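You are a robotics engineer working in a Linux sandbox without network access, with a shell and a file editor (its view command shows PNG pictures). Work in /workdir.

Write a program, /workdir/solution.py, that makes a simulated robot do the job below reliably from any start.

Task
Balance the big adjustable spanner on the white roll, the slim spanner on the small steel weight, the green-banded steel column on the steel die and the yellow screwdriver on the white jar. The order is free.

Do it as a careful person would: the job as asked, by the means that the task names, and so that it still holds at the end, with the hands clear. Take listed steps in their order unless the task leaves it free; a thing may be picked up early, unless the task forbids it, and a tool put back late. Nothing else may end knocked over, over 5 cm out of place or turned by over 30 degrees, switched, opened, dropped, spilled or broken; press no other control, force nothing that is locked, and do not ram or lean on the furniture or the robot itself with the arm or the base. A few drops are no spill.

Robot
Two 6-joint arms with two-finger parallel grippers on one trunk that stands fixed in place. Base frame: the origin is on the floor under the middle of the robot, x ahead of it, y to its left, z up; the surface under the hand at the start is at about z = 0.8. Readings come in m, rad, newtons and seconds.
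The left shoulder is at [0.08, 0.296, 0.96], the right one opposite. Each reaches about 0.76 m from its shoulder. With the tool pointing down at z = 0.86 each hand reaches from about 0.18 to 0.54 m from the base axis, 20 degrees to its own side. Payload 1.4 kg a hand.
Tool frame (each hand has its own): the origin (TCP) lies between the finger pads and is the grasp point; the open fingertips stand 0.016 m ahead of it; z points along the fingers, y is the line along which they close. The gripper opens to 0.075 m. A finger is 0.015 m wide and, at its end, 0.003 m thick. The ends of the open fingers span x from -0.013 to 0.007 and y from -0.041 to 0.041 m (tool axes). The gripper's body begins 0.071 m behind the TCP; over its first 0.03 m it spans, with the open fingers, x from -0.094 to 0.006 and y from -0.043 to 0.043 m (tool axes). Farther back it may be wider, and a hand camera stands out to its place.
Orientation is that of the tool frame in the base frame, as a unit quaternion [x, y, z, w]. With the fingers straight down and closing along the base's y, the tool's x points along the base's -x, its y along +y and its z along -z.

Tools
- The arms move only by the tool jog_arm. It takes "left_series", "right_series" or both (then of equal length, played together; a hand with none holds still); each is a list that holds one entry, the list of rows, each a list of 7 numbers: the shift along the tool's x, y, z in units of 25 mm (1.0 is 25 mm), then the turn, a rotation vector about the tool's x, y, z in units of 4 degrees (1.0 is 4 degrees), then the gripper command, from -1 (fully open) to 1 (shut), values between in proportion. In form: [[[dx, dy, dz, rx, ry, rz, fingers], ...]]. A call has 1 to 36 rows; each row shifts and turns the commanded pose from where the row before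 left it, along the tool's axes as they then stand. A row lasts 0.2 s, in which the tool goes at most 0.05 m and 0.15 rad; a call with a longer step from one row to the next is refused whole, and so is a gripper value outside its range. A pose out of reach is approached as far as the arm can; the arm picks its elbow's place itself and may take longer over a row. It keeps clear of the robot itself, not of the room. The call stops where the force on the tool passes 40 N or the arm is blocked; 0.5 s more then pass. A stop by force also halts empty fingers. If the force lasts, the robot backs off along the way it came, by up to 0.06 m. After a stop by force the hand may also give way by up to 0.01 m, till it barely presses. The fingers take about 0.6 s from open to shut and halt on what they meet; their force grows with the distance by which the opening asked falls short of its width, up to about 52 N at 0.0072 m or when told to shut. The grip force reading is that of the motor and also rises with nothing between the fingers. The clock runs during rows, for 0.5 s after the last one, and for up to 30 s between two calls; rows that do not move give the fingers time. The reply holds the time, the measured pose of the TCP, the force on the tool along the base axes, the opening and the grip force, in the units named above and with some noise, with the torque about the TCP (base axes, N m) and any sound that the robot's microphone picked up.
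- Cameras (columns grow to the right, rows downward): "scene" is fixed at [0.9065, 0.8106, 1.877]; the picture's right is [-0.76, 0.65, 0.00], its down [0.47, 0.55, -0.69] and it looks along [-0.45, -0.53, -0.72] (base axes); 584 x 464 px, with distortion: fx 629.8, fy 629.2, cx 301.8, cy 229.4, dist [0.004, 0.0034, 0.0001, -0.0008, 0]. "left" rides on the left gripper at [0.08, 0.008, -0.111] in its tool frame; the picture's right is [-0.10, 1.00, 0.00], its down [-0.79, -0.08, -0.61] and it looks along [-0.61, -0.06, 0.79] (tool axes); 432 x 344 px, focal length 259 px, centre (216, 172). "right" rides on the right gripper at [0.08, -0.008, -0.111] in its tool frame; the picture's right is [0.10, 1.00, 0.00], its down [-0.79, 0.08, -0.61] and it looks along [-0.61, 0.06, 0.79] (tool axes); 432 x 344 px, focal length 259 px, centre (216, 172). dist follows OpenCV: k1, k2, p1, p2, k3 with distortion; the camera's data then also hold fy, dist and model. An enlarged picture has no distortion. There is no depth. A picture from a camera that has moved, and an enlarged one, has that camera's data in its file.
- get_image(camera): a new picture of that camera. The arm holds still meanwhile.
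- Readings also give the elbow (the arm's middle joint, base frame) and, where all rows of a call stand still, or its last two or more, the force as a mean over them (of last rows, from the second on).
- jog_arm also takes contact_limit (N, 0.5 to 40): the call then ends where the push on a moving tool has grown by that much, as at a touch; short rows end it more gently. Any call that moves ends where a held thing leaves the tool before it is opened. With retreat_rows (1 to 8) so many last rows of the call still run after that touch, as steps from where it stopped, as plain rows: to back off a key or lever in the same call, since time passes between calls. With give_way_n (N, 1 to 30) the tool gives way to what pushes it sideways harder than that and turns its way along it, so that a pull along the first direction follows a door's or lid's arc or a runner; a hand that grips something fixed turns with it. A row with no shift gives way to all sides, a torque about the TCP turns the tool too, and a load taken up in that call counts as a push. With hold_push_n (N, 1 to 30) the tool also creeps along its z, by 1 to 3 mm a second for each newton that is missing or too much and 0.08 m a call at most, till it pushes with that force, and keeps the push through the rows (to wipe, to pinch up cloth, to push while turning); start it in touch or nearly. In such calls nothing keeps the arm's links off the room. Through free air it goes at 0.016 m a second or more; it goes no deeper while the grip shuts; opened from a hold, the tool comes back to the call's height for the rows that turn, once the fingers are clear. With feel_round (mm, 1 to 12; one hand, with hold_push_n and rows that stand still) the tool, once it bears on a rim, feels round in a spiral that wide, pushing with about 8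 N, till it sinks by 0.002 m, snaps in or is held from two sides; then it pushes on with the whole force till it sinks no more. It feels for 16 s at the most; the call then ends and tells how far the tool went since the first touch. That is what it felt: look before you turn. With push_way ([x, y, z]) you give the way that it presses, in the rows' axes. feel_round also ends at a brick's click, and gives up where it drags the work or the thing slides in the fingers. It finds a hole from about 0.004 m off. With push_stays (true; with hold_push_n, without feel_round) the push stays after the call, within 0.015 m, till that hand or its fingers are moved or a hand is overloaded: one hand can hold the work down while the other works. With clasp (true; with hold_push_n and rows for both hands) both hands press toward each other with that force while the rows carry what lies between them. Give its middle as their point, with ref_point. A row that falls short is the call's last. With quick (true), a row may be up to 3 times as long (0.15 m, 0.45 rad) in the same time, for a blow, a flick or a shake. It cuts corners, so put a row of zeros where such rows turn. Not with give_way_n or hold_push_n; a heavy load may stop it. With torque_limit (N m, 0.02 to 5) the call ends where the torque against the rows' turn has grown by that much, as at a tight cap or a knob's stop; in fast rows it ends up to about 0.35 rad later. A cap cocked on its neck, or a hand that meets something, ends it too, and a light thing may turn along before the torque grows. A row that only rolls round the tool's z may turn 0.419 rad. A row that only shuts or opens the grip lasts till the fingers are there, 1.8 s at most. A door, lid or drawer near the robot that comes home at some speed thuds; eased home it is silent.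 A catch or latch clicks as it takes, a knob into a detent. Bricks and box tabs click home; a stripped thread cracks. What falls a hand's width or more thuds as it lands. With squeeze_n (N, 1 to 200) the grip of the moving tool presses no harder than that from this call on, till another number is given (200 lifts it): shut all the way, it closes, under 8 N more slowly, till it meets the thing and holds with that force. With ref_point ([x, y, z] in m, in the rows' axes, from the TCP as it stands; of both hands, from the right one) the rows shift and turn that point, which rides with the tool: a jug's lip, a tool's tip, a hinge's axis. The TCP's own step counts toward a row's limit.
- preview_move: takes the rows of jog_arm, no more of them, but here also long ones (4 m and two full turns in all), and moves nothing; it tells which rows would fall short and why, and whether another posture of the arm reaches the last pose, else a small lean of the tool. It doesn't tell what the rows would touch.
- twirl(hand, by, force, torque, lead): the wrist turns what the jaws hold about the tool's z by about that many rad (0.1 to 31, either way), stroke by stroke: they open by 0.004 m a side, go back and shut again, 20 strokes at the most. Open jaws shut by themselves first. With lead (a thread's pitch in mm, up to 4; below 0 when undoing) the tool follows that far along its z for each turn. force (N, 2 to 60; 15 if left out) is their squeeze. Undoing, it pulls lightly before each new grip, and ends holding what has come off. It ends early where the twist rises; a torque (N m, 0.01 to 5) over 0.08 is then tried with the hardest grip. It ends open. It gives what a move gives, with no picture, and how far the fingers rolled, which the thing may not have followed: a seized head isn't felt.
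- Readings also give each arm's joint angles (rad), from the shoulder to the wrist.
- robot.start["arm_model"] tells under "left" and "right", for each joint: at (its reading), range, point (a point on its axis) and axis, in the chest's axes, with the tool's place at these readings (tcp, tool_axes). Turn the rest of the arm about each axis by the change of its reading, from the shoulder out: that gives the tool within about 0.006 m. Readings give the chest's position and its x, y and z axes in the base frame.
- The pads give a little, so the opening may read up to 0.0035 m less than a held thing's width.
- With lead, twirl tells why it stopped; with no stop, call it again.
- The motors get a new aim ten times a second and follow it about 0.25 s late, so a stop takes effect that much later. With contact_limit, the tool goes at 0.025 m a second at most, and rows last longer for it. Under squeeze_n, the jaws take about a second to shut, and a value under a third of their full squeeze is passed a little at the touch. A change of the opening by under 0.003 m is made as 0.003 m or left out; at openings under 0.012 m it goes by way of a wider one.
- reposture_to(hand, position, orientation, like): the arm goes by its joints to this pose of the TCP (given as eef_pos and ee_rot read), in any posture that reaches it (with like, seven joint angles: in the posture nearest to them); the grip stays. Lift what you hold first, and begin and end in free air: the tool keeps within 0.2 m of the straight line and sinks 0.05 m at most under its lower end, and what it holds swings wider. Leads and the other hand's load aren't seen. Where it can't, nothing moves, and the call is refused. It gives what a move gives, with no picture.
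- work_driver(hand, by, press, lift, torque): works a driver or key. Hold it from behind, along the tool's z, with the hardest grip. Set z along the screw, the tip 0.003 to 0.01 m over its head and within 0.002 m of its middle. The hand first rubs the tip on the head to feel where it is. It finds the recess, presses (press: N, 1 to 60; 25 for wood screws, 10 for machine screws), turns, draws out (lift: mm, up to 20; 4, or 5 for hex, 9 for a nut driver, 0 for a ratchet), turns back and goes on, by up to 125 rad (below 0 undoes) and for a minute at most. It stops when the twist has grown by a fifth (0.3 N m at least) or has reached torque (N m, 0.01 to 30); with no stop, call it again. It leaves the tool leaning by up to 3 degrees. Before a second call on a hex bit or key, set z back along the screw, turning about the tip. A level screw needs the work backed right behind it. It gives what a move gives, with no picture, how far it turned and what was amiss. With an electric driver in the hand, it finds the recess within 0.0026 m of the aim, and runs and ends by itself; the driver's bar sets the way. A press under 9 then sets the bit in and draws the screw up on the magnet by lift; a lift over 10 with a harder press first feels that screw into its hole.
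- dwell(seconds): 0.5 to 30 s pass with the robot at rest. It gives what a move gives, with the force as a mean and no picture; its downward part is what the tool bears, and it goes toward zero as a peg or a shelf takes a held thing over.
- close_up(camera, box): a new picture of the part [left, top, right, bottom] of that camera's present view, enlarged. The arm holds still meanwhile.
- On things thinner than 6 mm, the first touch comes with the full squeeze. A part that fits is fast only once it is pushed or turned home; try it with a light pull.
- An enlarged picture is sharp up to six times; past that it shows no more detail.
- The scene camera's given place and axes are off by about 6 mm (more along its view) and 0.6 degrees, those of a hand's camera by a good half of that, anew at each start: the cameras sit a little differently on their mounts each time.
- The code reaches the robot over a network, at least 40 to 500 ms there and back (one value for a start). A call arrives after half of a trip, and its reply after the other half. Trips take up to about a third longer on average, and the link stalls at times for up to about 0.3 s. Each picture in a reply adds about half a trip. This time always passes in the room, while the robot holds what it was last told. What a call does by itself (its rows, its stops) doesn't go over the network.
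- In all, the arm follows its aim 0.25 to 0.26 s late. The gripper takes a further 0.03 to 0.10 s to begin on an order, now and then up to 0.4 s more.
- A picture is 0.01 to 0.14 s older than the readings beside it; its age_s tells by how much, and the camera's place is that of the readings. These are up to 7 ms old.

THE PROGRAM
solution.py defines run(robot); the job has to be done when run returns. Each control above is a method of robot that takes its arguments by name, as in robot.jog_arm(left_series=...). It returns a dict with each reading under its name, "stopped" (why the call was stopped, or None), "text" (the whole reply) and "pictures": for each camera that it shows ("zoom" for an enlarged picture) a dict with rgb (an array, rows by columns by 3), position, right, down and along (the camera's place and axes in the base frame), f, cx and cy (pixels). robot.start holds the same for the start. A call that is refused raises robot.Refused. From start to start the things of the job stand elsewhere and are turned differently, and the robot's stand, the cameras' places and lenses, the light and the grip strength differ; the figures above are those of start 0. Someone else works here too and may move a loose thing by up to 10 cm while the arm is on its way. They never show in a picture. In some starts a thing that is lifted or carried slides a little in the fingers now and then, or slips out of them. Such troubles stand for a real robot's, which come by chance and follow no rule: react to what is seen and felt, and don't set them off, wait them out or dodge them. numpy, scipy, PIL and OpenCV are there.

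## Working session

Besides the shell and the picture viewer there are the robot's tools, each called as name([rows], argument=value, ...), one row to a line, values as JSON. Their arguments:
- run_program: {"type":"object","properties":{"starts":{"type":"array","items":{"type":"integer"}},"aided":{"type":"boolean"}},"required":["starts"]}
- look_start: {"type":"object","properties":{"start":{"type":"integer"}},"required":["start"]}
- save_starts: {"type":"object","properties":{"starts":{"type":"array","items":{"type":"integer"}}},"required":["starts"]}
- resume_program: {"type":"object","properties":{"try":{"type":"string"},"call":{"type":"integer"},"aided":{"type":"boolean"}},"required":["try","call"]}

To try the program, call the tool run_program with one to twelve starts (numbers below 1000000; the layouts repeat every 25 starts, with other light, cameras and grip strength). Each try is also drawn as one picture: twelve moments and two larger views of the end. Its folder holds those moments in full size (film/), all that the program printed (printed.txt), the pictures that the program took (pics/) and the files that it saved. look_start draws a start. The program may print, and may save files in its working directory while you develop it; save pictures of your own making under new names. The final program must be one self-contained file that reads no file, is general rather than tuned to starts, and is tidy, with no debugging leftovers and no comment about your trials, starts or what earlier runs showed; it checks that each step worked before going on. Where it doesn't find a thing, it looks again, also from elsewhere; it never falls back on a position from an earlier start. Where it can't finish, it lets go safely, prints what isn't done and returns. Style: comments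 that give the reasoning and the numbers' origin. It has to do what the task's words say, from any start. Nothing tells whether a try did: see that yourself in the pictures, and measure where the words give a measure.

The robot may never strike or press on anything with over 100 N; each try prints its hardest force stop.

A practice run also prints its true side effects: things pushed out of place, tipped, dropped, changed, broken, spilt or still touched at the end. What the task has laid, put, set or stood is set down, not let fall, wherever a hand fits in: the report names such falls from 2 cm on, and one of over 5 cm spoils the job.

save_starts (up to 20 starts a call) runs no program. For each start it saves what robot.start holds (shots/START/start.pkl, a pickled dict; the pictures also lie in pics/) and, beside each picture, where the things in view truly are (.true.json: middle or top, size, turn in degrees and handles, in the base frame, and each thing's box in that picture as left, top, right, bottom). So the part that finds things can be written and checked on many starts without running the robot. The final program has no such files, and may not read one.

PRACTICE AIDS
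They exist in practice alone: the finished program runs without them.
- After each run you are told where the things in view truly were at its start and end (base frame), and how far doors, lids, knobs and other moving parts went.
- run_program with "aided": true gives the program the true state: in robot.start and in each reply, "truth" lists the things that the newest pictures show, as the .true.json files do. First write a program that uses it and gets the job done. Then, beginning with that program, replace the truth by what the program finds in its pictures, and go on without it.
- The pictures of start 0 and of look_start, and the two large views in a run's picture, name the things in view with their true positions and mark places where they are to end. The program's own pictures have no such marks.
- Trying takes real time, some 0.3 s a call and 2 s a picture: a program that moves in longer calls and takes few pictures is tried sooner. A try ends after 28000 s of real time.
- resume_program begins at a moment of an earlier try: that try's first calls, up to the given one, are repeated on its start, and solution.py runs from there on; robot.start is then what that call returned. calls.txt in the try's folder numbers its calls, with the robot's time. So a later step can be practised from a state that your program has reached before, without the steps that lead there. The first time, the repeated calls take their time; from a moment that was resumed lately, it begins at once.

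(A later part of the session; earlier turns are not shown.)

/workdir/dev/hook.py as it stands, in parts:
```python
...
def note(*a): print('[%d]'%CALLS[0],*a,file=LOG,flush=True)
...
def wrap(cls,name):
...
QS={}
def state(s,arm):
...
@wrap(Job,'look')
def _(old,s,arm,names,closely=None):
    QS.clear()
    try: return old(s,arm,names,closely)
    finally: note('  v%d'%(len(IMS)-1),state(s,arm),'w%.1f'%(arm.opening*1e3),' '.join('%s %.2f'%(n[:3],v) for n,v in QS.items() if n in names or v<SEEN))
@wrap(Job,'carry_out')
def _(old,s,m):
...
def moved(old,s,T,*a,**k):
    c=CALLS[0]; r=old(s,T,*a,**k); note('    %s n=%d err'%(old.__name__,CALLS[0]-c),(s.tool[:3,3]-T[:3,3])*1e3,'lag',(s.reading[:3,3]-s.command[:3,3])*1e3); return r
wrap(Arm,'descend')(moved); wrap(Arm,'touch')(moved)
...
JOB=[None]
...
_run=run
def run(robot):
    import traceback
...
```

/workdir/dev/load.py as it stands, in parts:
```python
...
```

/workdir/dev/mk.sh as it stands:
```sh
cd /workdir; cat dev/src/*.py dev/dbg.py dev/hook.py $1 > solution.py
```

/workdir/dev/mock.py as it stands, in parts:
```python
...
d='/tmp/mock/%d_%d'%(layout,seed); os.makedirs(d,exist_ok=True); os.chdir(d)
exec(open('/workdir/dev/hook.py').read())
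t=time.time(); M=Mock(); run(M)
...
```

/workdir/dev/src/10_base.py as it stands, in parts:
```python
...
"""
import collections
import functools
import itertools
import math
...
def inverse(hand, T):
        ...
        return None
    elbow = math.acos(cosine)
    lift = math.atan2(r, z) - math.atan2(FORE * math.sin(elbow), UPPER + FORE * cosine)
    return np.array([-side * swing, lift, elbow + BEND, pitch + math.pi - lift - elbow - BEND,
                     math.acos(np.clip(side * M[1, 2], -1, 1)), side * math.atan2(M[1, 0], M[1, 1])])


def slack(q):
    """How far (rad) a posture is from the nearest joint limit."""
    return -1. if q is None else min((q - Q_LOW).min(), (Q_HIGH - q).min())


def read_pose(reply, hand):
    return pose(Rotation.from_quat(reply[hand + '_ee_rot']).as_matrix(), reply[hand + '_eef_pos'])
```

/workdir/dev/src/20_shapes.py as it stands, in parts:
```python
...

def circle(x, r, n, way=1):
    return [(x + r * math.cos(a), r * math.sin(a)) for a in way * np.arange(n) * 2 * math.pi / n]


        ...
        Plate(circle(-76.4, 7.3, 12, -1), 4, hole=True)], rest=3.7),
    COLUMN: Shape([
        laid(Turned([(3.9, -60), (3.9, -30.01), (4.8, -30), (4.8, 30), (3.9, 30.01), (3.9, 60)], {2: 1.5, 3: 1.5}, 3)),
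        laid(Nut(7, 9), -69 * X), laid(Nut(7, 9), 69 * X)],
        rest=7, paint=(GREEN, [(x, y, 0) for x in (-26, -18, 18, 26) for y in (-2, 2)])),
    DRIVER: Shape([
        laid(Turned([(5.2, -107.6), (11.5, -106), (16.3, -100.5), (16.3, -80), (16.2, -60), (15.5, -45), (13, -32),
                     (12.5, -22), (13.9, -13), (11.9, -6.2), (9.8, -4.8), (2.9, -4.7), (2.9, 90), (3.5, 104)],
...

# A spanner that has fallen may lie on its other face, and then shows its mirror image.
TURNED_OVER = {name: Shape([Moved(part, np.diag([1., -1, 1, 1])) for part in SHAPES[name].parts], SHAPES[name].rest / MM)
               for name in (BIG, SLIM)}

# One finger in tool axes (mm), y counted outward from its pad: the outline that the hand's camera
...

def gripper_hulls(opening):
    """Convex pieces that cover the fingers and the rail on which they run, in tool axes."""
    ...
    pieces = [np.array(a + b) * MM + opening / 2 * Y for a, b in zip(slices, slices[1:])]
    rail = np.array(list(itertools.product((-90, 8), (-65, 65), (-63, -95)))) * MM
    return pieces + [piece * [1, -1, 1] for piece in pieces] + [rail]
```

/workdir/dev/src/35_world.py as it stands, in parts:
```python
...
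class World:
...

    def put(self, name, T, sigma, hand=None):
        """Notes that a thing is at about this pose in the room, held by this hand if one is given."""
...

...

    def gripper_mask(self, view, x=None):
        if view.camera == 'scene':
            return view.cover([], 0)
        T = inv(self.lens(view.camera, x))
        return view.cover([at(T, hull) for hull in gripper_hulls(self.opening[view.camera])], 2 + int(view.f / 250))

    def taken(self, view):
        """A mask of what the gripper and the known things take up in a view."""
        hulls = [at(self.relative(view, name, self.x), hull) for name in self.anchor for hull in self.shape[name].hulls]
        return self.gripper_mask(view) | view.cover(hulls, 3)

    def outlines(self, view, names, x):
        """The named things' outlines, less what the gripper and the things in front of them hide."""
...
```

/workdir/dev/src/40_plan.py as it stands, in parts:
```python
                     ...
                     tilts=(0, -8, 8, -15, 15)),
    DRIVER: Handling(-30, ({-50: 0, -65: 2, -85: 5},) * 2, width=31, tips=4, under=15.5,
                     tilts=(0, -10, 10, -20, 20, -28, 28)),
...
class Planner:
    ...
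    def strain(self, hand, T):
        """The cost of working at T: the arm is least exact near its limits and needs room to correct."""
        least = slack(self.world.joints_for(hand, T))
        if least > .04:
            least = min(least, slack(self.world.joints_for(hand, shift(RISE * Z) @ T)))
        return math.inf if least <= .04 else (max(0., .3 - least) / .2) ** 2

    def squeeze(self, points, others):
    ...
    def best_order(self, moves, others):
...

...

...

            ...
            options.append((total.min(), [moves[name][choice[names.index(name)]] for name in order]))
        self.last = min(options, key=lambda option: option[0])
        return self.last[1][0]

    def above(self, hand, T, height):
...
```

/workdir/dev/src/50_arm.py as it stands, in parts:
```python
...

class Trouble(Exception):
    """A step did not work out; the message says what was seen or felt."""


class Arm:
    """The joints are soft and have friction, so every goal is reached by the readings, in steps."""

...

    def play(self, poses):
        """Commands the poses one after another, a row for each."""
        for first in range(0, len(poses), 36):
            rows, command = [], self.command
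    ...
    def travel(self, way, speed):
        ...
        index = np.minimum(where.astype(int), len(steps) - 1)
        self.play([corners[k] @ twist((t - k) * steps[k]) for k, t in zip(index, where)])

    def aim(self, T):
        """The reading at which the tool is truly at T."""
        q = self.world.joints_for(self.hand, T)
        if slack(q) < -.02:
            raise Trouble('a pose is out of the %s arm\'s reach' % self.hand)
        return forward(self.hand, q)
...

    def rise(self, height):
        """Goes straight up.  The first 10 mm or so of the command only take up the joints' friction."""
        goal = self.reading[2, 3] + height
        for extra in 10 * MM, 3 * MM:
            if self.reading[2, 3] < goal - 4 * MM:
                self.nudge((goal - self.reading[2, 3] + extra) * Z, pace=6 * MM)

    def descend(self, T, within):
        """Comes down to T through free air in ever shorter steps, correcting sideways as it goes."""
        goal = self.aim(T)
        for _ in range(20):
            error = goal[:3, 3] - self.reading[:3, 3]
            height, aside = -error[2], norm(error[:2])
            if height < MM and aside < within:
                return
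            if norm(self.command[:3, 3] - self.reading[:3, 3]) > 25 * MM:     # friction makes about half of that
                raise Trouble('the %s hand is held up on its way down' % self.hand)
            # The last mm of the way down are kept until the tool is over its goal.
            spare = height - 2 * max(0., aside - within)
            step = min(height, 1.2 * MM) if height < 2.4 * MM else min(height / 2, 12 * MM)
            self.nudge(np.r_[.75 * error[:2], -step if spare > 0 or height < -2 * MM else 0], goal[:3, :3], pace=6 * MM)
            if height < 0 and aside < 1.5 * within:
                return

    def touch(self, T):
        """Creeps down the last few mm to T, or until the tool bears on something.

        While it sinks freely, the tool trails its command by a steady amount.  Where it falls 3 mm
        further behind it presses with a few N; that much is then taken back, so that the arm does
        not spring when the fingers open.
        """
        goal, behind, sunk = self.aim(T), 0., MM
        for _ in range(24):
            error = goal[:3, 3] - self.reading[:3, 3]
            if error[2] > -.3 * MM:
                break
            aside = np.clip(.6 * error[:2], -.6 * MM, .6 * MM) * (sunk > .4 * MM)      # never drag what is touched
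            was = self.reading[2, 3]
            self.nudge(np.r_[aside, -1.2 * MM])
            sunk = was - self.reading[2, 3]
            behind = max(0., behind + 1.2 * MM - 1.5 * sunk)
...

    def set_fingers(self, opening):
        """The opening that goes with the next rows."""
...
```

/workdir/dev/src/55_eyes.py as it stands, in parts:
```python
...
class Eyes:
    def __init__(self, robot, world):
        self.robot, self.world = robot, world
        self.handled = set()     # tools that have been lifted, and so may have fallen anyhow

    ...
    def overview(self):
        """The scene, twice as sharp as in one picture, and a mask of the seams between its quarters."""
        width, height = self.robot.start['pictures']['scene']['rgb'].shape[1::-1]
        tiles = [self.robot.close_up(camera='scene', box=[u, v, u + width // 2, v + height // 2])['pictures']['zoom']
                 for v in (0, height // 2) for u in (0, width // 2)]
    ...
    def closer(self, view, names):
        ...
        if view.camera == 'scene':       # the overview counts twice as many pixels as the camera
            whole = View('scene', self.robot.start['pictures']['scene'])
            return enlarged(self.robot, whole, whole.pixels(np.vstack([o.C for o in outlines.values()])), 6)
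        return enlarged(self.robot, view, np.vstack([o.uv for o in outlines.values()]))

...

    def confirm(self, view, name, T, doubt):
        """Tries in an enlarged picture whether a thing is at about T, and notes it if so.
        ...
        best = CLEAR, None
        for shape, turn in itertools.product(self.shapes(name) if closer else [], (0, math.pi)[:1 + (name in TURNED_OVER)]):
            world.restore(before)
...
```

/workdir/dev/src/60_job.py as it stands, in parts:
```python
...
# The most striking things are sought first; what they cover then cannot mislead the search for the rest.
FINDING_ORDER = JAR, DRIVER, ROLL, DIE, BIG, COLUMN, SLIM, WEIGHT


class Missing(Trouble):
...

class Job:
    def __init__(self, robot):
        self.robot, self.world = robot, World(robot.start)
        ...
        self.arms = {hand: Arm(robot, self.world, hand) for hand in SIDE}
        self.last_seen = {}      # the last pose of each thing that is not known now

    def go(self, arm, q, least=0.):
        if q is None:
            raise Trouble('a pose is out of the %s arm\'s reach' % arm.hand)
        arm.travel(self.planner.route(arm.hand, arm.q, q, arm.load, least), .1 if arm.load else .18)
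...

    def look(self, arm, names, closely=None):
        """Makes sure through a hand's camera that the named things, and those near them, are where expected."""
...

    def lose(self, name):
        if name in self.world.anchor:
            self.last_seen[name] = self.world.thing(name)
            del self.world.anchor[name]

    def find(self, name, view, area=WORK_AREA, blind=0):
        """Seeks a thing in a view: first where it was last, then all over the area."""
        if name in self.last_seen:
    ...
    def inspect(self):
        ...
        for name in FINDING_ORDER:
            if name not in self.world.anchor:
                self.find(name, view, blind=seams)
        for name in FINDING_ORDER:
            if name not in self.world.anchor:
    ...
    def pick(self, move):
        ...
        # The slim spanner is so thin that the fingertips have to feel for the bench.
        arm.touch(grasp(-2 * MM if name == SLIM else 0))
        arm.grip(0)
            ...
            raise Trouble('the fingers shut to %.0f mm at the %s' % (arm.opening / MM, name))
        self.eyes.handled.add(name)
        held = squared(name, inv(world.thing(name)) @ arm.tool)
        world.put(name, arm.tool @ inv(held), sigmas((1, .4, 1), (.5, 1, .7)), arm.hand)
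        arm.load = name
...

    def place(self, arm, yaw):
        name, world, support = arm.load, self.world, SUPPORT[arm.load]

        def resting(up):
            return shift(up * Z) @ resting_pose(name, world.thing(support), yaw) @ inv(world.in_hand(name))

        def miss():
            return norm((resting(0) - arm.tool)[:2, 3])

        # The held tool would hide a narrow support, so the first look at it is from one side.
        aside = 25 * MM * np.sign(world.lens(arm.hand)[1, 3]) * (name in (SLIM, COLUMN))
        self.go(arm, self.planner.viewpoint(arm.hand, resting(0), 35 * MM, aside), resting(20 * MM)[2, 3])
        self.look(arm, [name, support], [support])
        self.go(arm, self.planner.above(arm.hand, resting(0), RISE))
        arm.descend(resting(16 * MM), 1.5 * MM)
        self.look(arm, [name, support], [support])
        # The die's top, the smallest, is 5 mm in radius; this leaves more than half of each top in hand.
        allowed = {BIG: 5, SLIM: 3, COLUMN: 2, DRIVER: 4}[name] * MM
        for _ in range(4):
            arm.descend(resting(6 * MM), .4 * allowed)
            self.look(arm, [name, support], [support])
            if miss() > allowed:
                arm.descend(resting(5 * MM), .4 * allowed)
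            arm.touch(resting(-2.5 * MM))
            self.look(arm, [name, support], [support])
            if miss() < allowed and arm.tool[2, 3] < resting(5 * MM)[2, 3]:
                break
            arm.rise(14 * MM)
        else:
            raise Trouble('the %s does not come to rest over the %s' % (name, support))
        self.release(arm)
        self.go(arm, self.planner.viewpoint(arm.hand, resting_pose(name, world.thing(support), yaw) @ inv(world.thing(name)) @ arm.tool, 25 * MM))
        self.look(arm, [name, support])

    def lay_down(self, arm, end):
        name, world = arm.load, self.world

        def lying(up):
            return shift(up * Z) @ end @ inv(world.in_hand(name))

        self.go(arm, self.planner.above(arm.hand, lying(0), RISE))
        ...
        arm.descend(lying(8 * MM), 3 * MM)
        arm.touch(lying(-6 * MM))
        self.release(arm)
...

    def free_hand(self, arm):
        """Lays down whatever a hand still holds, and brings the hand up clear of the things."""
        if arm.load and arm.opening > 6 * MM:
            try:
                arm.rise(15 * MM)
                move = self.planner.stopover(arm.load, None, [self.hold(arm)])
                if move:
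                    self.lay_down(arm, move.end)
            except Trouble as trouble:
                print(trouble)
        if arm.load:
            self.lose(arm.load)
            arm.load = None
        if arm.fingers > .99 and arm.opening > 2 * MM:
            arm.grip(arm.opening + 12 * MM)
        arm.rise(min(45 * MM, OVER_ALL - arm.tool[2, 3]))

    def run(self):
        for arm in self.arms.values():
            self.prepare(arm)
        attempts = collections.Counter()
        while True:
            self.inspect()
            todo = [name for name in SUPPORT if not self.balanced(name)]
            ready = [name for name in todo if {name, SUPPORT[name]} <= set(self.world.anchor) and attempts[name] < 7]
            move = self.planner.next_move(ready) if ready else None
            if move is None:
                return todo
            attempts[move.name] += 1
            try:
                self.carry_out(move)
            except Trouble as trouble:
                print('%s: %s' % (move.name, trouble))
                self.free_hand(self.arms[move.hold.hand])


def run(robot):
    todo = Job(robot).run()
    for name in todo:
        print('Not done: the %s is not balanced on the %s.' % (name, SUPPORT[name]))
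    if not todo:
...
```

```bash
cd /workdir; python3 - <<'E'
import re
def sub(f,a,b,n=1):
    p='dev/src/'+f; s=open(p).read(); assert s.count(a)>=1,(f,a); assert n==0 or s.count(a)==n,(f,a,s.count(a)); open(p,'w').write(s.replace(a,b))
sub('10_base.py','''def slack(q):
    """How far (rad) a posture is from the nearest joint limit."""
    return -1. if q is None else min((q - Q_LOW).min(), (Q_HIGH - q).min())
''','''def slack(q):
    """How far (rad) a posture is from the nearest limit; 10 mm of spare reach count as 0.1 rad."""
    if q is None:
        return -1.
    most, now = (math.sqrt(UPPER ** 2 + FORE ** 2 + 2 * UPPER * FORE * math.cos(a - BEND)) for a in (Q_LOW[2], q[2]))
    return min((q - Q_LOW).min(), (Q_HIGH - q).min(), (most - now) / .1)


def elbow(hand, q):
    out = [OFFSET + UPPER * math.sin(q[1]), 0, UPPER * math.cos(q[1])]
    return SHOULDER[hand] + rot(-SIDE[hand] * q[0] * Z) @ out
''')
sub('10_base.py','''    elbow = math.acos(cosine)
    lift = math.atan2(r, z) - math.atan2(FORE * math.sin(elbow), UPPER + FORE * cosine)
    return np.array([-side * swing, lift, elbow + BEND, pitch + math.pi - lift - elbow - BEND,''','''    fold = math.acos(cosine)
    lift = math.atan2(r, z) - math.atan2(FORE * math.sin(fold), UPPER + FORE * cosine)
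    return np.array([-side * swing, lift, fold + BEND, pitch + math.pi - lift - fold - BEND,''')
sub('20_shapes.py','''    COLUMN: Shape([
        laid(Turned([(3.9, -60), (3.9, -30.01), (4.8, -30), (4.8, 30), (3.9, 30.01), (3.9, 60)], {2: 1.5, 3: 1.5}, 3)),
        laid(Nut(7, 9), -69 * X), laid(Nut(7, 9), 69 * X)],
        rest=7, paint=(GREEN, [(x, y, 0) for x in (-26, -18, 18, 26) for y in (-2, 2)])),
''','''    COLUMN: Shape([
        laid(Turned([(4.1, -59.5), (4.1, -30.01), (4.8, -30), (4.8, 30), (4.1, 30.01), (4.1, 59.5)],
                    {2: 1.5, 3: 1.5}, 3)),
        laid(Nut(7.4, 9), -68.5 * X), laid(Nut(7.4, 9), 68.5 * X)],
        rest=7, paint=(GREEN, [(x, y, 0) for x in (-26, -18, 18, 26) for y in (-2, 2)])),
''')
sub('20_shapes.py','''def circle(x, r, n, way=1):
    return [(x + r * math.cos(a), r * math.sin(a)) for a in way * np.arange(n) * 2 * math.pi / n]''','''def circle(x, r, n, way=1):
    return [(x + r * math.sin(a), -r * math.cos(a)) for a in way * np.arange(n) * 2 * math.pi / n]''')
sub('20_shapes.py','''# A spanner that has fallen may lie on its other face, and then shows its mirror image.
TURNED_OVER = {name: Shape([Moved(part, np.diag([1., -1, 1, 1])) for part in SHAPES[name].parts], SHAPES[name].rest / MM)
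               for name in (BIG, SLIM)}
''','''# After a fall a spanner may lie on its other face, and the column a quarter turn further round.
TURNED_OVER = {name: Shape([Moved(part, pose(rot(degrees * DEG * X))) for part in SHAPES[name].parts],
                           rest, SHAPES[name].paint)
               for name, degrees, rest in ((BIG, 180, 7.5), (SLIM, 180, 3.7), (COLUMN, 90, 6))}
''')
sub('20_shapes.py','''    rail = np.array(list(itertools.product((-90, 8), (-65, 65), (-63, -95)))) * MM
    return pieces + [piece * [1, -1, 1] for piece in pieces] + [rail]
''','''    return pieces + [piece * [1, -1, 1] for piece in pieces] + [box((-90, 8), (-65, 65), (-63, -95))]
''')
sub('20_shapes.py','''def gripper_hulls(opening):''','''def box(*spans):
    return np.array(list(itertools.product(*spans))) * MM


WRIST_HULL, STALK_HULL = box((-94, 8), (-45, 45), (-95, -250)), box((8, 100), (-25, 25), (-98, -130))


def gripper_hulls(opening):''')
sub('35_world.py','''    def gripper_mask(self, view, x=None):
        if view.camera == 'scene':
            return view.cover([], 0)
        T = inv(self.lens(view.camera, x))
        return view.cover([at(T, hull) for hull in gripper_hulls(self.opening[view.camera])], 2 + int(view.f / 250))
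''','''    def gripper_mask(self, view, x=None):
        """A mask of what the robot itself hides in a view."""
        if view.camera != 'scene':
            T = inv(self.lens(view.camera, x))
            return view.cover([at(T, hull) for hull in gripper_hulls(self.opening[view.camera])], 2 + int(view.f / 250))
        hulls = []
        for hand in SIDE:
            T, joint = self.tool(hand, x=x), box(*[(-45, 45)] * 3)
            hulls += [at(T, hull) for hull in gripper_hulls(self.opening[hand]) + [WRIST_HULL, STALK_HULL]]
            hulls.append(np.vstack([joint + at(T, -TOOL - WRIST * Z), joint + elbow(hand, self.q[hand])]))
        return view.cover([at(inv(self.camera(view, x)), hull) for hull in hulls], 1 + int(view.f / 700))
''')
sub('35_world.py','''    def put(self, name, T, sigma, hand=None):''','''    def loosen_along(self, name, way):
        """Allows for a further shift of a thing along one line, given in its own axes."""
        self.P[self.slot[name], self.slot[name]][:3, :3] += np.outer(way, way)

    def put(self, name, T, sigma, hand=None):''')
sub('40_plan.py','''        least = slack(self.world.joints_for(hand, T))
        if least > .04:
            least = min(least, slack(self.world.joints_for(hand, shift(RISE * Z) @ T)))
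        return math.inf if least <= .04 else (max(0., .3 - least) / .2) ** 2
''','''        least = slack(self.world.joints_for(hand, T))
        if least > .06:
            least = min(least, slack(self.world.joints_for(hand, shift(RISE * Z) @ T)))
        return math.inf if least <= .06 else (max(0., .3 - least) / .14) ** 2
''')
sub('40_plan.py','''width=31, tips=4,''','''width=31, tips=7,''')
sub('40_plan.py','''        self.last = min(options, key=lambda option: option[0])
        return self.last[1][0]
''','''        return min(options, key=lambda option: option[0])[1][0]
''')
E
grep -h -A8 '"green-banded' shots/14/pics/*scene.true.json | head -0; python3 - <<'E'
import json,glob
d=json.load(open(glob.glob('/workdir/shots/14/pics/*scene.true.json')[0]))
for t in d if isinstance(d,list) else d['things']: print({k:t[k] for k in t if k in('name','size')})
E
(python3 dev/t10.py $(seq 0 12) > /tmp/p1.txt & python3 dev/t10.py $(seq 13 24) > /tmp/p2.txt; wait); cat /tmp/p1.txt /tmp/p2.txt
```

```text
{'name': 'adjustable spanner', 'size': [0.208, 0.056, 0.015]}
{'name': 'label roll', 'size': [0.068, 0.068, 0.04]}
{'name': 'spanner', 'size': [0.174, 0.03, 0.009]}
{'name': 'test weight', 'size': [0.03, 0.03, 0.046]}
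{'name': 'green-banded steel column', 'size': [0.156, 0.012, 0.014]}
{'name': 'pellet die', 'size': [0.048, 0.048, 0.066]}
{'name': 'flat screwdriver', 'size': [0.214, 0.034, 0.031]}
{'name': 'blending jar', 'size': [0.062, 0.062, 0.085]}
 0 6s scr l f1 g-50 l 20 t  0 0.5 | sli l f1 g-13 l -5 t  0 0.6 | col r f0 g 18 l 40 t  0 3.5 | adj r f0 g  4 l 25 t  0 0.7
 1 7s adj r f0 g  4 l  0 t  0 0.1 | scr l f0 g-50 l 10 t 10 0.7 | sli l f0 g 28 l -5 t  0 0.2 | col r f0 g 18 l 40 t  0 3.5
 2 7s adj r f0 g  4 l 10 t  0 0.6 | scr l f1 g-50 l  5 t-20 2.2 | sli l f0 g 28 l  0 t  0 0.0 | col r f1 g-18 l 40 t  0 4.7
 3 10s adj r f1 g 12 l  0 t  0 0.0 | sli l f1 g-14 l 30 t  0 1.0 | scr l f1 g-50 l  5 t  0 0.1 | col r f1 g-18 l 35 t -8 3.4
 4 7s adj r f1 g 11 l 30 t  0 1.4 | sli r f0 g 28 l  5 t  0 0.1 | scr r f1 g-50 l 35 t 10 2.1 | col r f1 g-18 l 10 t  0 0.1
 5 8s adj r f0 g  4 l 15 t  0 0.3 | sli r f1 g-13 l  0 t  0 0.2 | scr l f1 g-50 l  5 t 10 0.7 | col r f0 g 18 l  5 t  8 1.0
 6 9s adj r f1 g 12 l  0 t  0 0.0 | sli l f0 g 28 l 15 t  0 0.2 | scr l f0 g-50 l 10 t  0 1.2 | col r f0 g 18 l 20 t  8 1.3
 7 8s adj r f0 g  4 l  0 t  0 0.0 | sli r f0 g 27 l 35 t  0 1.5 | scr l f0 g-50 l 10 t-10 5.0 | col r f1 g-18 l 15 t -8 0.9
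 8 6s adj r f0 g  4 l 10 t  0 0.1 | scr l f0 g-50 l 15 t 28 2.7 | sli r f0 g 28 l 20 t  0 0.5 | col r f0 g 18 l 20 t  0 0.4
 9 8s adj r f0 g  4 l  0 t  0 0.0 | sli l f1 g-14 l 15 t  0 0.4 | scr l f0 g-50 l  0 t  0 0.1 | col r f0 g 18 l 30 t  0 1.6
10 8s adj r f0 g  4 l  5 t  0 0.1 | sli l f0 g 28 l  0 t  0 0.0 | scr l f1 g-50 l  5 t-10 0.5 | col r f1 g-18 l  5 t  0 0.1
11 7s adj r f0 g  4 l 10 t  0 0.1 | sli l f1 g-14 l 30 t  0 1.3 | scr l f0 g-50 l -5 t 10 0.6 | col l f0 g 18 l 40 t -8 2.6
12 7s adj r f1 g 12 l  0 t  0 0.0 | scr l f1 g-50 l 20 t  0 0.6 | sli l f1 g-14 l 30 t  0 1.0 | col r f0 g 18 l 20 t -8 1.3
13 10s adj r f0 g  4 l 15 t  0 0.3 | sli r f1 g-14 l 15 t  0 0.2 | scr r f0 g-50 l 35 t  0 1.5 | col r f0 g 18 l 10 t  0 0.1
14 5s adj r f1 g 12 l  5 t  0 1.4 | scr l f1 g-50 l 30 t  0 1.1 | sli l f0 g-17 l 35 t  0 3.7 | col r f1 g-18 l 35 t  0 1.7
15 7s scr l f0 g-50 l 20 t-28 4.5 | sli r f1 g-13 l  0 t  0 0.2 | col r f0 g 18 l 35 t  0 1.4 | adj r f1 g 12 l  0 t  0 0.0
16 8s adj r f0 g  4 l  0 t  0 0.0 | scr r f0 g-50 l  0 t-20 1.4 | sli r f1 g-14 l 25 t  0 0.7 | col r f0 g 18 l 25 t  0 0.9
17 8s adj r f0 g  4 l  0 t  0 0.0 | scr l f1 g-50 l 25 t  0 0.7 | sli l f0 g 28 l  0 t  0 0.0 | col r f1 g-18 l 30 t  0 2.1
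18 6s adj r f1 g 12 l  5 t  0 0.0 | sli r f0 g 28 l 25 t  0 0.7 | scr l f1 g-50 l 40 t 20 3.7 | col r f1 g-18 l 20 t  0 0.9
19 7s adj r f1 g 12 l  0 t  0 0.0 | scr l f1 g-50 l 35 t-20 2.8 | sli l f1 g-14 l 20 t  0 0.8 | col r f0 g 18 l 15 t  0 0.3
20 10s adj r f1 g 12 l  0 t  0 0.0 | sli l f0 g 28 l 20 t  0 0.5 | scr l f0 g-50 l 15 t  0 0.3 | col r f1 g-18 l 25 t  0 0.8
21 6s adj r f1 g 11 l 25 t  0 0.7 | scr l f1 g-50 l 20 t-10 1.5 | sli l f1 g-13 l  0 t  0 0.0 | col r f1 g-18 l 35 t  0 1.6
22 6s adj r f0 g  4 l  0 t  0 0.0 | sli l f1 g-14 l 35 t  0 1.4 | scr l f1 g-50 l 40 t-10 2.3 | col r f1 g-18 l -5 t  0 1.9
23 9s adj r f1 g 12 l  0 t  0 0.0 | sli l f0 g 28 l 25 t  0 0.8 | scr l f1 g-50 l  0 t  0 2.6 | col r f0 g 18 l  0 t  0 0.9
24 7s adj r f0 g  4 l  0 t  0 0.0 | sli l f1 g-14 l 40 t  0 1.8 | scr l f0 g-50 l 20 t  0 0.6 | col r f0 g 18 l 10 t  0 0.2
```

```bash
cd /workdir; cat > dev/ed.py <<'E'
def sub(f,a,b,n=1):
    p='/workdir/dev/src/'+f; s=open(p).read(); assert s.count(a)>=1,(f,a); assert n==0 or s.count(a)==n,(f,a,s.count(a)); open(p,'w').write(s.replace(a,b))
def between(f,a,z,b):
    p='/workdir/dev/src/'+f; s=open(p).read(); assert s.count(a)==1,(f,a,s.count(a)); i=s.index(a); j=s.index(z,i+1) if z else len(s); open(p,'w').write(s[:i]+b+s[j:])
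E
python3 - <<'E'
exec(open('/workdir/dev/ed.py').read())
sub('50_arm.py','''    def play(self, poses):
        """Commands the poses one after another, a row for each."""
        for first''','''    def reaches(self, T):
        """Whether T may be commanded.  Beyond its reach the controller would keep a pose of its own."""
        return slack(inverse(self.hand, T)) > min(0., slack(inverse(self.hand, self.command))) - .02

    def play(self, poses):
        """Commands the poses one after another, a row for each."""
        if not all(map(self.reaches, poses)):
            raise OutOfReach(self.hand)
        for first''')
sub('50_arm.py','''class Arm:
''','''class OutOfReach(Trouble):
    def __init__(self, hand):
        super().__init__('a pose is out of the %s arm\\'s reach' % hand)


class Arm:
''')
sub('50_arm.py','''        if slack(q) < -.02:
            raise Trouble('a pose is out of the %s arm\\'s reach' % self.hand)''','''        if slack(q) < 0:
            raise OutOfReach(self.hand)''')
sub('50_arm.py','''        self.play([corners[k] @ twist((t - k) * steps[k]) for k, t in zip(index, where)])
''','''        self.play([corners[k] @ twist((t - k) * steps[k]) for k, t in zip(index, where)])
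        if norm(self.command[:3, 3] - self.reading[:3, 3]) > HELD_UP:
            self.command = self.reading
            raise Trouble('the %s hand has not got to where it was sent' % self.hand)
''')
sub('50_arm.py','''class Trouble(Exception):''','''HELD_UP = 25 * MM                # twice as far as friction and a load keep the tool from its command


class Trouble(Exception):''')
between('50_arm.py','    def rise(self, height):','    def set_fingers','''    def rise(self, height):
        """Goes straight up, as far as it reaches.  The command's first 10 mm or so only take up friction."""
        goal = self.reading[2, 3] + height
        for extra in 10 * MM, 3 * MM:
            step = goal - self.reading[2, 3] + extra
            while step > 0 and not self.reaches(shift(step * Z) @ self.command):
                step -= 3 * MM
            if step > 0 and self.reading[2, 3] < goal - 4 * MM:
                self.nudge(step * Z, pace=6 * MM)

    def descend(self, T, within):
        """Comes down to T through free air in ever shorter steps, correcting sideways as it goes."""
        goal = self.aim(T)
        for _ in range(20):
            error = goal[:3, 3] - self.reading[:3, 3]
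            height, aside = -error[2], norm(error[:2])
            if height < MM and aside < within:
                return
            if norm(self.command[:3, 3] - self.reading[:3, 3]) > HELD_UP:
                raise Trouble('the %s hand is held up on its way down' % self.hand)
            # The last mm of the way down are kept until the tool is over its goal.
            spare = height - 2 * max(0., aside - within)
            step = min(height, 1.2 * MM) if height < 2.4 * MM else min(height / 2, 12 * MM)
            self.nudge(np.r_[.75 * error[:2], -step if spare > 0 or height < -2 * MM else 0], goal[:3, :3], pace=6 * MM)
            if height < 0 and aside < 1.5 * within:
                return

    def touch(self, T):
        """Creeps down the last few mm to T.  True if the tool comes to bear on something before.

        While it sinks freely, the tool trails its command by a steady amount.  Where it falls 3 mm
        further behind it presses with a few N; that much is then taken back, so that the arm does
        not spring when the fingers open.
        """
        goal, behind, sunk = self.aim(T), 0., MM
        for _ in range(30):
            error = goal[:3, 3] - self.reading[:3, 3]
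            if error[2] > -.4 * MM:
                return False
            aside = np.clip(.6 * error[:2], -.6 * MM, .6 * MM) * (sunk > .4 * MM)      # never drag what is touched
            was = self.reading[2, 3]
            self.nudge(np.r_[aside, -1.2 * MM])
            sunk = was - self.reading[2, 3]
            behind = max(0., behind + 1.2 * MM - 1.5 * sunk)
            if behind > np.interp(-error[2], (3 * MM, 6 * MM), (3 * MM, 8 * MM)):    # higher up it may be friction
                break
        self.nudge(behind * Z)
        return True

''')

sub('55_eyes.py','''        self.handled = set() ''','''        self.scene = View('scene', robot.start['pictures']['scene'])     # kept for its geometry
        self.handled = set() ''')
sub('55_eyes.py','''        width, height = self.robot.start['pictures']['scene']['rgb'].shape[1::-1]
''','''        width, height = self.scene.size.tolist()
''')
sub('55_eyes.py','''            whole = View('scene', self.robot.start['pictures']['scene'])
            return enlarged(self.robot, whole, whole.pixels(np.vstack([o.C for o in outlines.values()])), 6)
''','''            return enlarged(self.robot, self.scene, self.scene.pixels(np.vstack([o.C for o in outlines.values()])), 6)
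''')
sub('55_eyes.py','''    def confirm(self, view, name, T, doubt):''','''    def cross_check(self, name):
        """Looks at a held tool and its support through the scene camera as well.

        A hand's camera judges distance only by size, to some 2 %.  Where the hand leans far, that
        error lies nearly along the tool, just where it matters; a second line of sight removes it.
        """
        world, names = self.world, [name, SUPPORT[name]]
        closer = self.closer(self.scene, names)
        if closer:
            saved = world.save()
            world.loosen_along(name, .02 * (inv(world.in_hand(name)) @ world.lens(world.holder[name]))[:3, 3])
            outlines = world.observe(closer, names)
            if len(outlines) < 2 or min(outline.quality for outline in outlines.values()) < CLEAR:
                world.restore(saved)

    def confirm(self, view, name, T, doubt):''')
sub('55_eyes.py','''(0, math.pi)[:1 + (name in TURNED_OVER)]''','''(0, math.pi)[:1 + (name in (BIG, SLIM))]''')

sub('60_job.py','''            raise Trouble('a pose is out of the %s arm\\'s reach' % arm.hand)''','''            raise OutOfReach(arm.hand)''')
between('60_job.py','    def place(self, arm, yaw):','    def lay_down','''    def place(self, arm, yaw):
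        name, world, support = arm.load, self.world, SUPPORT[arm.load]

        def resting(up):
            return shift(up * Z) @ resting_pose(name, world.thing(support), yaw) @ inv(world.in_hand(name))

        def measure():
            """How far the tool is beside its place, and above it."""
            self.look(arm, [name, support], [support])
            self.eyes.cross_check(name)
            error = (arm.tool - resting(0))[:3, 3]
            return norm(error[:2]), error[2]

        # The held tool would hide a narrow support, so the first look at it is from one side.
        aside = 25 * MM * np.sign(world.lens(arm.hand)[1, 3]) * (name in (SLIM, COLUMN))
        self.go(arm, self.planner.viewpoint(arm.hand, resting(0), 35 * MM, aside), resting(20 * MM)[2, 3])
        self.look(arm, [name, support], [support])
        self.go(arm, self.planner.above(arm.hand, resting(0), RISE))
        arm.descend(resting(16 * MM), 1.5 * MM)
        measure()
        # The die's top, the smallest, is 5 mm in radius; this leaves more than half of each top in hand.
        allowed = {BIG: 5, SLIM: 3, COLUMN: 2, DRIVER: 4}[name] * MM
        contact = -.5 * MM
        for _ in range(5):
            arm.descend(resting(contact + 6.5 * MM), .4 * allowed)
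            if measure()[0] > .6 * allowed:
                arm.descend(resting(contact + 5.5 * MM), .4 * allowed)
            touched = arm.touch(resting(contact))
            miss, height = measure()
            if miss < allowed and height < contact + (4 if touched else 2) * MM:
                break
            if touched:          # pressing on makes the soft arm slide, so the next try stops at this height
                contact = min(height, 6 * MM)
            arm.rise(10 * MM)
        else:
            raise Trouble('the %s does not come to rest over the %s' % (name, support))
        self.release(arm)
        self.go(arm, self.planner.viewpoint(arm.hand, resting_pose(name, world.thing(support), yaw) @ inv(world.thing(name)) @ arm.tool, 25 * MM))
        self.look(arm, [name, support])

''')
between('60_job.py','    def free_hand(self, arm):','def run(robot)','''    def free_hand(self, arm):
        """Lays down whatever a hand still holds, and brings the hand up clear of the things."""
        world = self.world
        for _ in range(3):
            if arm.load and arm.opening > 6 * MM:
                with reported():
                    arm.rise(15 * MM)
                    move = self.planner.stopover(arm.load, None, [self.hold(arm)])
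                    self.lay_down(arm, move.end if move else self.last_seen[arm.load])
        if arm.load:             # it has slipped out, and is looked for on the bench below
            T = world.thing(arm.load)
            world.put(arm.load, on_bench(T[:2, 3], heading(T)) @ lie(SHAPES[arm.load]), ON_BENCH[1] + sigmas(1, 1))
            self.lose(arm.load)
            arm.load = None
        if arm.fingers > .99 and arm.opening > 2 * MM:
            arm.grip(arm.opening + 12 * MM)
        arm.rise(min(45 * MM, OVER_ALL - arm.tool[2, 3]))
        # The trouble may have come of a wrong idea of the arm's errors, so they are measured anew.
        for kind in 'base', 'joints', 'drift':
            world.loosen((arm.hand, kind), ARM_ERRORS[kind] / 2)

    def run(self):
        """Works till all tools are seen balanced or nothing more can be done.  Gives those that are not."""
        for arm in self.arms.values():
            with reported():
                self.prepare(arm)
        attempts, todo = collections.Counter(), list(SUPPORT)
        for _ in range(MOST_ATTEMPTS * len(SUPPORT) + 1):
            with reported():
                self.inspect()
                todo = [name for name in SUPPORT if not self.balanced(name)]
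                ready = [name for name in todo
                         if {name, SUPPORT[name]} <= set(self.world.anchor) and attempts[name] < MOST_ATTEMPTS]
                move = self.planner.next_move(ready) if ready else None
                if move is None:
                    break
                attempts[move.name] += 1
                try:
                    self.carry_out(move)
                except Trouble as trouble:
                    print('%s: %s' % (move.name, trouble))
                    self.free_hand(self.arms[move.hold.hand])
        return todo


''')
sub('60_job.py','''class Job:
''','''@contextlib.contextmanager
def reported():
    """Reports a trouble, after which the work goes on."""
    try:
        yield
    except Trouble as trouble:
        print(trouble)


class Job:
''')
sub('10_base.py','import collections\n','import collections\nimport contextlib\n')
sub('60_job.py','''FINDING_ORDER = JAR, DRIVER, ROLL, DIE, BIG, COLUMN, SLIM, WEIGHT
''','''FINDING_ORDER = JAR, DRIVER, ROLL, DIE, BIG, COLUMN, SLIM, WEIGHT
MOST_ATTEMPTS = 8                # for one tool; a slip or a thing that was moved uses one up
''')
sub('60_job.py','''        self.last_seen = {}      # the last pose of each thing that is not known now
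''','''        self.last_seen = {}      # the last pose of each thing that has since been lifted or lost
        self.vain_scans = collections.Counter()
''')
sub('60_job.py','''            if name not in self.world.anchor:
                self.scan(name)
''','''            while name not in self.world.anchor and self.vain_scans[name] < 2:
                self.scan(name)
''')
sub('60_job.py','''            if name in self.world.anchor:
                break
        self.park(arm)
''','''            if name in self.world.anchor:
                break
        else:
            self.vain_scans[name] += 1
        self.park(arm)
''')
sub('60_job.py','''        self.eyes.handled.add(name)
''','''        self.eyes.handled.add(name)
        self.last_seen[name] = world.thing(name)
''')
E
python3 - <<'E'
p='/workdir/dev/hook.py'; s=open(p).read()
s=s.replace("@wrap(Job,'carry_out')","""@wrap(Eyes,'cross_check')
def _(old,s,name):
    QS.clear(); r=old(s,name); note('  x%d'%(len(IMS)-1),state(JOB[0],JOB[0].arms[s.world.holder[name]]),' '.join('%s %.2f'%(n[:3],v) for n,v in QS.items())); return r
@wrap(Job,'carry_out')""")
s=s.replace("""note('    %s n=%d err'%(old.__name__,CALLS[0]-c)""","""note('    %s %s n=%d err'%(old.__name__,r or '',CALLS[0]-c)""")
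open(p,'w').write(s)
E
sh dev/mk.sh; (python3 dev/mock.py 14 1 0 0 > /tmp/m1.txt 2>&1 & python3 dev/mock.py 2 2 0.5 0.3 > /tmp/m2.txt 2>&1; wait); tail -n 15 /tmp/m1.txt /tmp/m2.txt; grep -h "^\[[0-9]*\] \*\|  x" /tmp/mock/14_1/log.txt | cut -c1-200 | head -40
```

```text
==> /tmp/m1.txt <==
slim spanner: the things round the weight keep changing
slim spanner: the things round the weight keep changing
Not done: the slim spanner is not balanced on the weight.
14 1 158s [504] {'adj': 0.3, 'sli': np.False_, 'col': 0.2, 'scr': 0.4}

==> /tmp/m2.txt <==
screwdriver: the screwdriver is not seen where it was
SLIP screwdriver
screwdriver: the held thing left the tool
slim spanner: the left hand is held up on its way down
slim spanner: the left hand is held up on its way down
slim spanner: the fingers shut to 0 mm at the slim spanner
slim spanner: the fingers shut to 0 mm at the slim spanner
slim spanner: the fingers shut to 0 mm at the slim spanner
slim spanner: the fingers shut to 0 mm at the slim spanner
slim spanner: the fingers shut to 0 mm at the slim spanner
slim spanner: the fingers shut to 0 mm at the slim spanner
MOVED column
column: the column is not seen where it was
Not done: the slim spanner is not balanced on the weight.
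2 2 289s [809] {'adj': 1.2, 'sli': np.False_, 'col': 0.7, 'scr': 0.5}
[18] * confirm scene colu v12 0.31 no [ 595. -180.  807.] off 31
[21] * confirm scene slim v15 0.41 no [497.5  62.5 803.7] off 15
[22] * confirm scene slim v16 0.41 no [487.5  52.5 803.7] off 25
[23] * MOVE adju right f1 g12 l10 t0 1.6
[58] * confirm right roll v28 0.00 no [ 440.7 -417.9  799.7] off 7
[75]   x34 rest [-2.8 -0.1 14.5  0.1  0.8] true 2.2,-0.6 z861 t1 inhand [-2.  -0.3 -1.4 -0.2 -0.   0.4] adj 0.44 rol 0.78
[82]   x37 rest [-0.5 -0.6  6.5  0.1  0.5] true 0.4,0.1 z853 t1 inhand [-1.2 -0.3 -1.1 -0.2 -0.3  0.4] adj 0.45 rol 0.78
[94]   x40 rest [-0.1  0.1  0.5 -0.   0.3] true 0.4,0.1 z847 t1 inhand [-0.9 -0.3 -0.9 -0.3 -0.4  0.5] adj 0.42 rol 0.81
[94] * REL rest [-0.1  0.1  0.5 -0.   0.3] true 0.4,0.1 z847 t1 inhand [-0.9 -0.3 -0.9 -0.3 -0.4  0.5] lag [3.4 1.5 5.4]
[105] * MOVE scre left f1 g-50 l25 t0 0.7
[147]   x58 rest [-1.4 -0.1 14.2 -0.1  1. ] true 2.0,0.5 z915 t1 inhand [-1.6 -0.1 -1.5 -0.4 -0.  -0.1] scr 0.88 jar 0.59
[154]   x61 rest [-0.3  0.3  5.8 -0.2  0.9] true 0.0,-0.5 z907 t1 inhand [-1.6 -0.1 -1.6 -0.4  0.1 -0.1] scr 0.88 jar 0.58
[166]   x64 rest [-0.3  0.3 -0.2 -0.2  0.9] true 0.0,-0.5 z901 t1 inhand [-1.5 -0.1 -1.6 -0.5  0.1 -0.1] scr 0.88 jar 0.58
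[166] * REL rest [-0.3  0.3 -0.2 -0.2  0.9] true 0.0,-0.5 z901 t1 inhand [-1.5 -0.1 -1.6 -0.5  0.1 -0.1] lag [2.5 0.5 5.3]
[177] * MOVE slim left f0 g-17 l35 t0 3.4
[218]   x81 rest [-0.2 -0.1 15.8 -0.1 -0.1] true -0.3,-0.8 z863 t0 inhand [ 0.3 -0.1  1.6  0.1 -0.2 -0.3] sli 0.37 wei 0.68
[226] * confirm left weig v82 0.00 no [628.2  92.  799.4] off 13
[240]   x87 rest [-0.1 -0.1 15.6 -0.1 -0.1] true -1.3,-1.1 z863 t0 inhand [ 0.1 -0.1  1.7  0.1 -0.2 -0.3] sli 0.37 wei 0.69
[248] * confirm left weig v88 0.00 no [628.3  91.6 799.4] off 13
[262]   x93 rest [-0.1 -0.1 15.6 -0.1 -0.1] true -1.3,-1.1 z863 t0 inhand [ 0.1 -0.1  1.7  0.1 -0.2 -0.4] sli 0.36 wei 0.69
[270] * confirm left weig v94 0.00 no [628.4  91.3 799.4] off 13
[275] * TROUBLE the things round the weight keep changing
[298] * REL  inhand [-0.3 -0.2  1.8  0.1 -0.1 -0.4] lag [ 2.9 -2.4  6.2]
[307] * MOVE slim left f0 g-17 l35 t0 3.4
[350]   x111 rest [ 0.1 -0.1 15.8 -0.1 -0.2] true -1.6,-0.2 z863 t1 inhand [ 1.3 -0.   1.3  0.  -0.2 -0.3] sli 0.38 wei 0.68
[358] * confirm left weig v112 0.00 no [629.1  91.  799.7] off 13
[372]   x117 rest [-0.  -0.1 15.8 -0.1 -0.2] true -1.3,-1.1 z863 t1 inhand [ 1.2 -0.1  1.4 -0.  -0.2 -0.3] sli 0.38 wei 0.69
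[380] * confirm left weig v118 0.00 no [629.   90.8 799.7] off 13
[395] * confirm left weig v122 0.00 no [629.   90.7 799.8] off 13
[400] * TROUBLE the things round the weight keep changing
[423] * REL  inhand [ 1.  -0.1  1.4 -0.  -0.1 -0.4] lag [ 2.5 -1.9  6.1]
[432] * MOVE colu right f0 g18 l35 t0 1.6
[474]   x140 rest [ 1.1  0.3 16.2  0.2 -0.2] true 1.0,0.0 z889 t1 inhand [ 5.4 -0.1  0.8 -0.1 -0.2  0.3] col 0.49 die 0.72
[482]   x143 rest [ 0.2  0.2  6.2  0.4 -0.6] true 0.0,0.0 z879 t1 inhand [ 5.3 -0.1  0.6 -0.1 -0.2  0.3] col 0.49 die 0.73
[493]   x146 rest [ 0.   0.1  1.3  0.4 -0.6] true 0.0,0.0 z874 t1 inhand [ 5.2 -0.1  0.6 -0.1 -0.2  0.3] col 0.49 die 0.73
[493] * REL rest [ 0.   0.1  1.3  0.4 -0.6] true 0.0,0.0 z874 t1 inhand [ 5.2 -0.1  0.6 -0.1 -0.2  0.3] lag [ 3.1 -0.2  6.4]
```

```bash
cd /workdir; python3 - <<'E'
exec(open('/workdir/dev/ed.py').read())
between('55_eyes.py','    def cross_check(self, name):','    def confirm(','''    def cross_check(self, name):
        """Looks at a held tool and its support through the scene camera as well.

        A hand's camera judges distance only by size, to some 2 %.  Where the hand leans far, that
        error lies nearly along the tool, just where it matters; a second line of sight removes it.
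        """
        world, names = self.world, [name, SUPPORT[name]]
        closer = self.closer(self.scene, names)
        if not closer:
            return {}
        world.loosen_along(name, .02 * (inv(world.in_hand(name)) @ world.lens(world.holder[name]))[:3, 3])
        return world.observe(closer, names)

''')
between('60_job.py','    def look(self, arm, names, closely=None):','    def lose(','''    def look(self, arm, names, closely=None, cross=False):
        """Makes sure through a hand's camera that the named things, and those near them, are where expected.

        With `cross` the scene camera looks too, and the held tool may hide its support.
        """
        world, view = self.world, arm.view()
        sightings = list(self.eyes.check(view, names).items())
        near = [name for name, outline in sightings
                if outline.shown > .6 and norm(world.thing(name)[:2, 3] - arm.tool[:2, 3]) < .15]
        closer = self.eyes.closer(view, closely or names)
        if closer:
            sightings += world.observe(closer, search=False).items()
        if cross:
            sightings += self.eyes.cross_check(arm.load).items()
            names = [name for name, outline in sightings if name in names and outline.shown > .35]
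        for name in names + near:
            quality = max([0] + [outline.quality for other, outline in sightings if other == name])
            if quality < (SEEN if name in names else .18):
                raise Missing(name)

''')
sub('60_job.py','''            self.look(arm, [name, support], [support])
            self.eyes.cross_check(name)
''','''            self.look(arm, [name, support], [support], cross=True)
''')
sub('60_job.py','''        arm.touch(grasp(-2 * MM if name == SLIM else 0))''','''        arm.touch(grasp(0), beyond=8 * MM * (name == SLIM))''')
sub('60_job.py','''        arm.touch(lying(-6 * MM))''','''        arm.touch(lying(0), beyond=10 * MM)''')
sub('50_arm.py','''    def touch(self, T):
        """Creeps down the last few mm to T.  True if''','''    def touch(self, T, beyond=0.):
        """Creeps down the last few mm to T, or that far beyond.  True if''')
sub('50_arm.py','''            if error[2] > -.4 * MM:''','''            if error[2] > beyond - .4 * MM:''')
p='/workdir/dev/hook.py'; s=open(p).read()
s=s.replace("""def _(old,s,arm,names,closely=None):
    QS.clear()
    try: return old(s,arm,names,closely)""","""def _(old,s,arm,names,*a,**k):
    QS.clear()
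    try: return old(s,arm,names,*a,**k)""")
i=s.index("@wrap(Eyes,'cross_check')"); j=s.index("@wrap(Job,'carry_out')")
s=s[:i]+"""@wrap(Eyes,'cross_check')
def _(old,s,name):
    b=state(JOB[0],JOB[0].arms[s.world.holder[name]]).split(' true')[0]; r=old(s,name); note('    x',b,' '.join('%s %.2f/%.2f'%(n[:3],o.quality,o.shown) for n,o in r.items())); return r
"""+s[j:]
open(p,'w').write(s)
E
sh dev/mk.sh; (python3 dev/mock.py 14 1 0 0 > /tmp/m1.txt 2>&1 & python3 dev/mock.py 2 2 0.5 0.3 > /tmp/m2.txt 2>&1; wait); tail -n 15 /tmp/m1.txt /tmp/m2.txt
```

```text
==> /tmp/m1.txt <==
All four tools were seen balanced on their supports, with the hands clear.
14 1 110s [325] {'adj': 0.3, 'sli': 1.2, 'col': 0.5, 'scr': 0.4}

==> /tmp/m2.txt <==
slim spanner: the left hand is held up on its way down
slim spanner: the left hand is held up on its way down
slim spanner: the left hand is held up on its way down
slim spanner: the left hand is held up on its way down
slim spanner: the left hand is held up on its way down
slim spanner: the left hand is held up on its way down
slim spanner: the left hand is held up on its way down
slim spanner: the left hand is held up on its way down
MOVED column
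column: the column is not seen where it was
column: the fingers shut to 0 mm at the column
column: the fingers shut to 0 mm at the column
column: the die is not seen where it was
Not done: the slim spanner is not balanced on the weight.
2 2 334s [1227] {'adj': 1.2, 'sli': np.False_, 'col': 0.8, 'scr': 0.5}
```

run_program(starts=[14,19], aided=true)

```text
start 14: the program ran to its end; ended at 353 s after 362 calls; force stops 0; side effects: none; picture: runs/016_start14/film.png
truly, at the start (base frame, m): adjustable spanner middle [0.414, -0.099, 0.808], turned -87.0 degrees; label roll middle [0.446, -0.414, 0.82], turned 173.0 degrees; spanner middle [0.512, 0.058, 0.804], turned -85.0 degrees; test weight middle [0.641, 0.096, 0.823], turned -41.0 degrees; green-banded steel column middle [0.626, -0.177, 0.807], turned 177.0 degrees; pellet die middle [0.488, -0.098, 0.833], turned -94.0 degrees; flat screwdriver middle [0.561, 0.223, 0.815], turned -154.0 degrees; blending jar middle [0.401, 0.417, 0.842], turned -156.0 degrees
truly, at the end (base frame, m): adjustable spanner middle [0.474, -0.413, 0.846], turned 179.0 degrees; label roll middle [0.446, -0.414, 0.82], turned 173.0 degrees; spanner middle [0.637, 0.098, 0.848], turned -20.0 degrees; test weight middle [0.641, 0.096, 0.823], turned -41.0 degrees; green-banded steel column middle [0.488, -0.098, 0.873], turned 130.0 degrees; pellet die middle [0.488, -0.098, 0.833], turned -94.0 degrees; flat screwdriver middle [0.371, 0.417, 0.9], turned -179.0 degrees; blending jar middle [0.401, 0.417, 0.842], turned -156.0 degrees
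truly, parts that move: middle monitor panel turns from -4 (shut) to 18 (open) degrees: -0.1 at the start, -0.1 to -0.1 on the way, -0.1 at the end; left monitor panel turns from -4 (shut) to 18 (open) degrees: -0.1 at the start, -0.1 to -0.1 on the way, -0.1 at the end
slim spanner: the slim spanner is not seen where it was
All four tools were seen balanced on their supports, with the hands clear.

start 19: the program ran to its end; ended at 412 s after 323 calls; force stops 0; side effects: none; picture: runs/016_start19/film.png
truly, at the start (base frame, m): adjustable spanner middle [0.353, -0.2, 0.808], turned 95.0 degrees; label roll middle [0.356, -0.383, 0.82], turned 29.0 degrees; spanner middle [0.395, -0.036, 0.804], turned -162.0 degrees; test weight middle [0.481, 0.083, 0.823], turned -29.0 degrees; green-banded steel column middle [0.529, -0.242, 0.807], turned 9.0 degrees; pellet die middle [0.485, -0.151, 0.833], turned -106.0 degrees; flat screwdriver middle [0.604, 0.066, 0.815], turned 98.0 degrees; blending jar middle [0.491, 0.172, 0.842], turned 133.0 degrees
truly, at the end (base frame, m): adjustable spanner middle [0.377, -0.369, 0.846], turned -151.0 degrees; label roll middle [0.356, -0.383, 0.82], turned 29.0 degrees; spanner middle [0.487, 0.083, 0.848], turned -170.0 degrees; test weight middle [0.481, 0.083, 0.823], turned -29.0 degrees; green-banded steel column middle [0.485, -0.15, 0.873], turned 0.0 degrees; pellet die middle [0.485, -0.151, 0.833], turned -106.0 degrees; flat screwdriver middle [0.462, 0.168, 0.9], turned -171.0 degrees; blending jar middle [0.491, 0.172, 0.842], turned 133.0 degrees
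truly, parts that move: columns drawer slides from 0 (shut) to 380 (open) mm: 0 at the start, 0 to 0 on the way, 0 at the end; middle monitor panel turns from -4 (shut) to 18 (open) degrees: -0.1 at the start, -0.1 to -0.1 on the way, -0.1 at the end; guard columns drawer slides from 0 (shut) to 380 (open) mm: 0 at the start, 0 to 0 on the way, 0 at the end
All four tools were seen balanced on their supports, with the hands clear.
```

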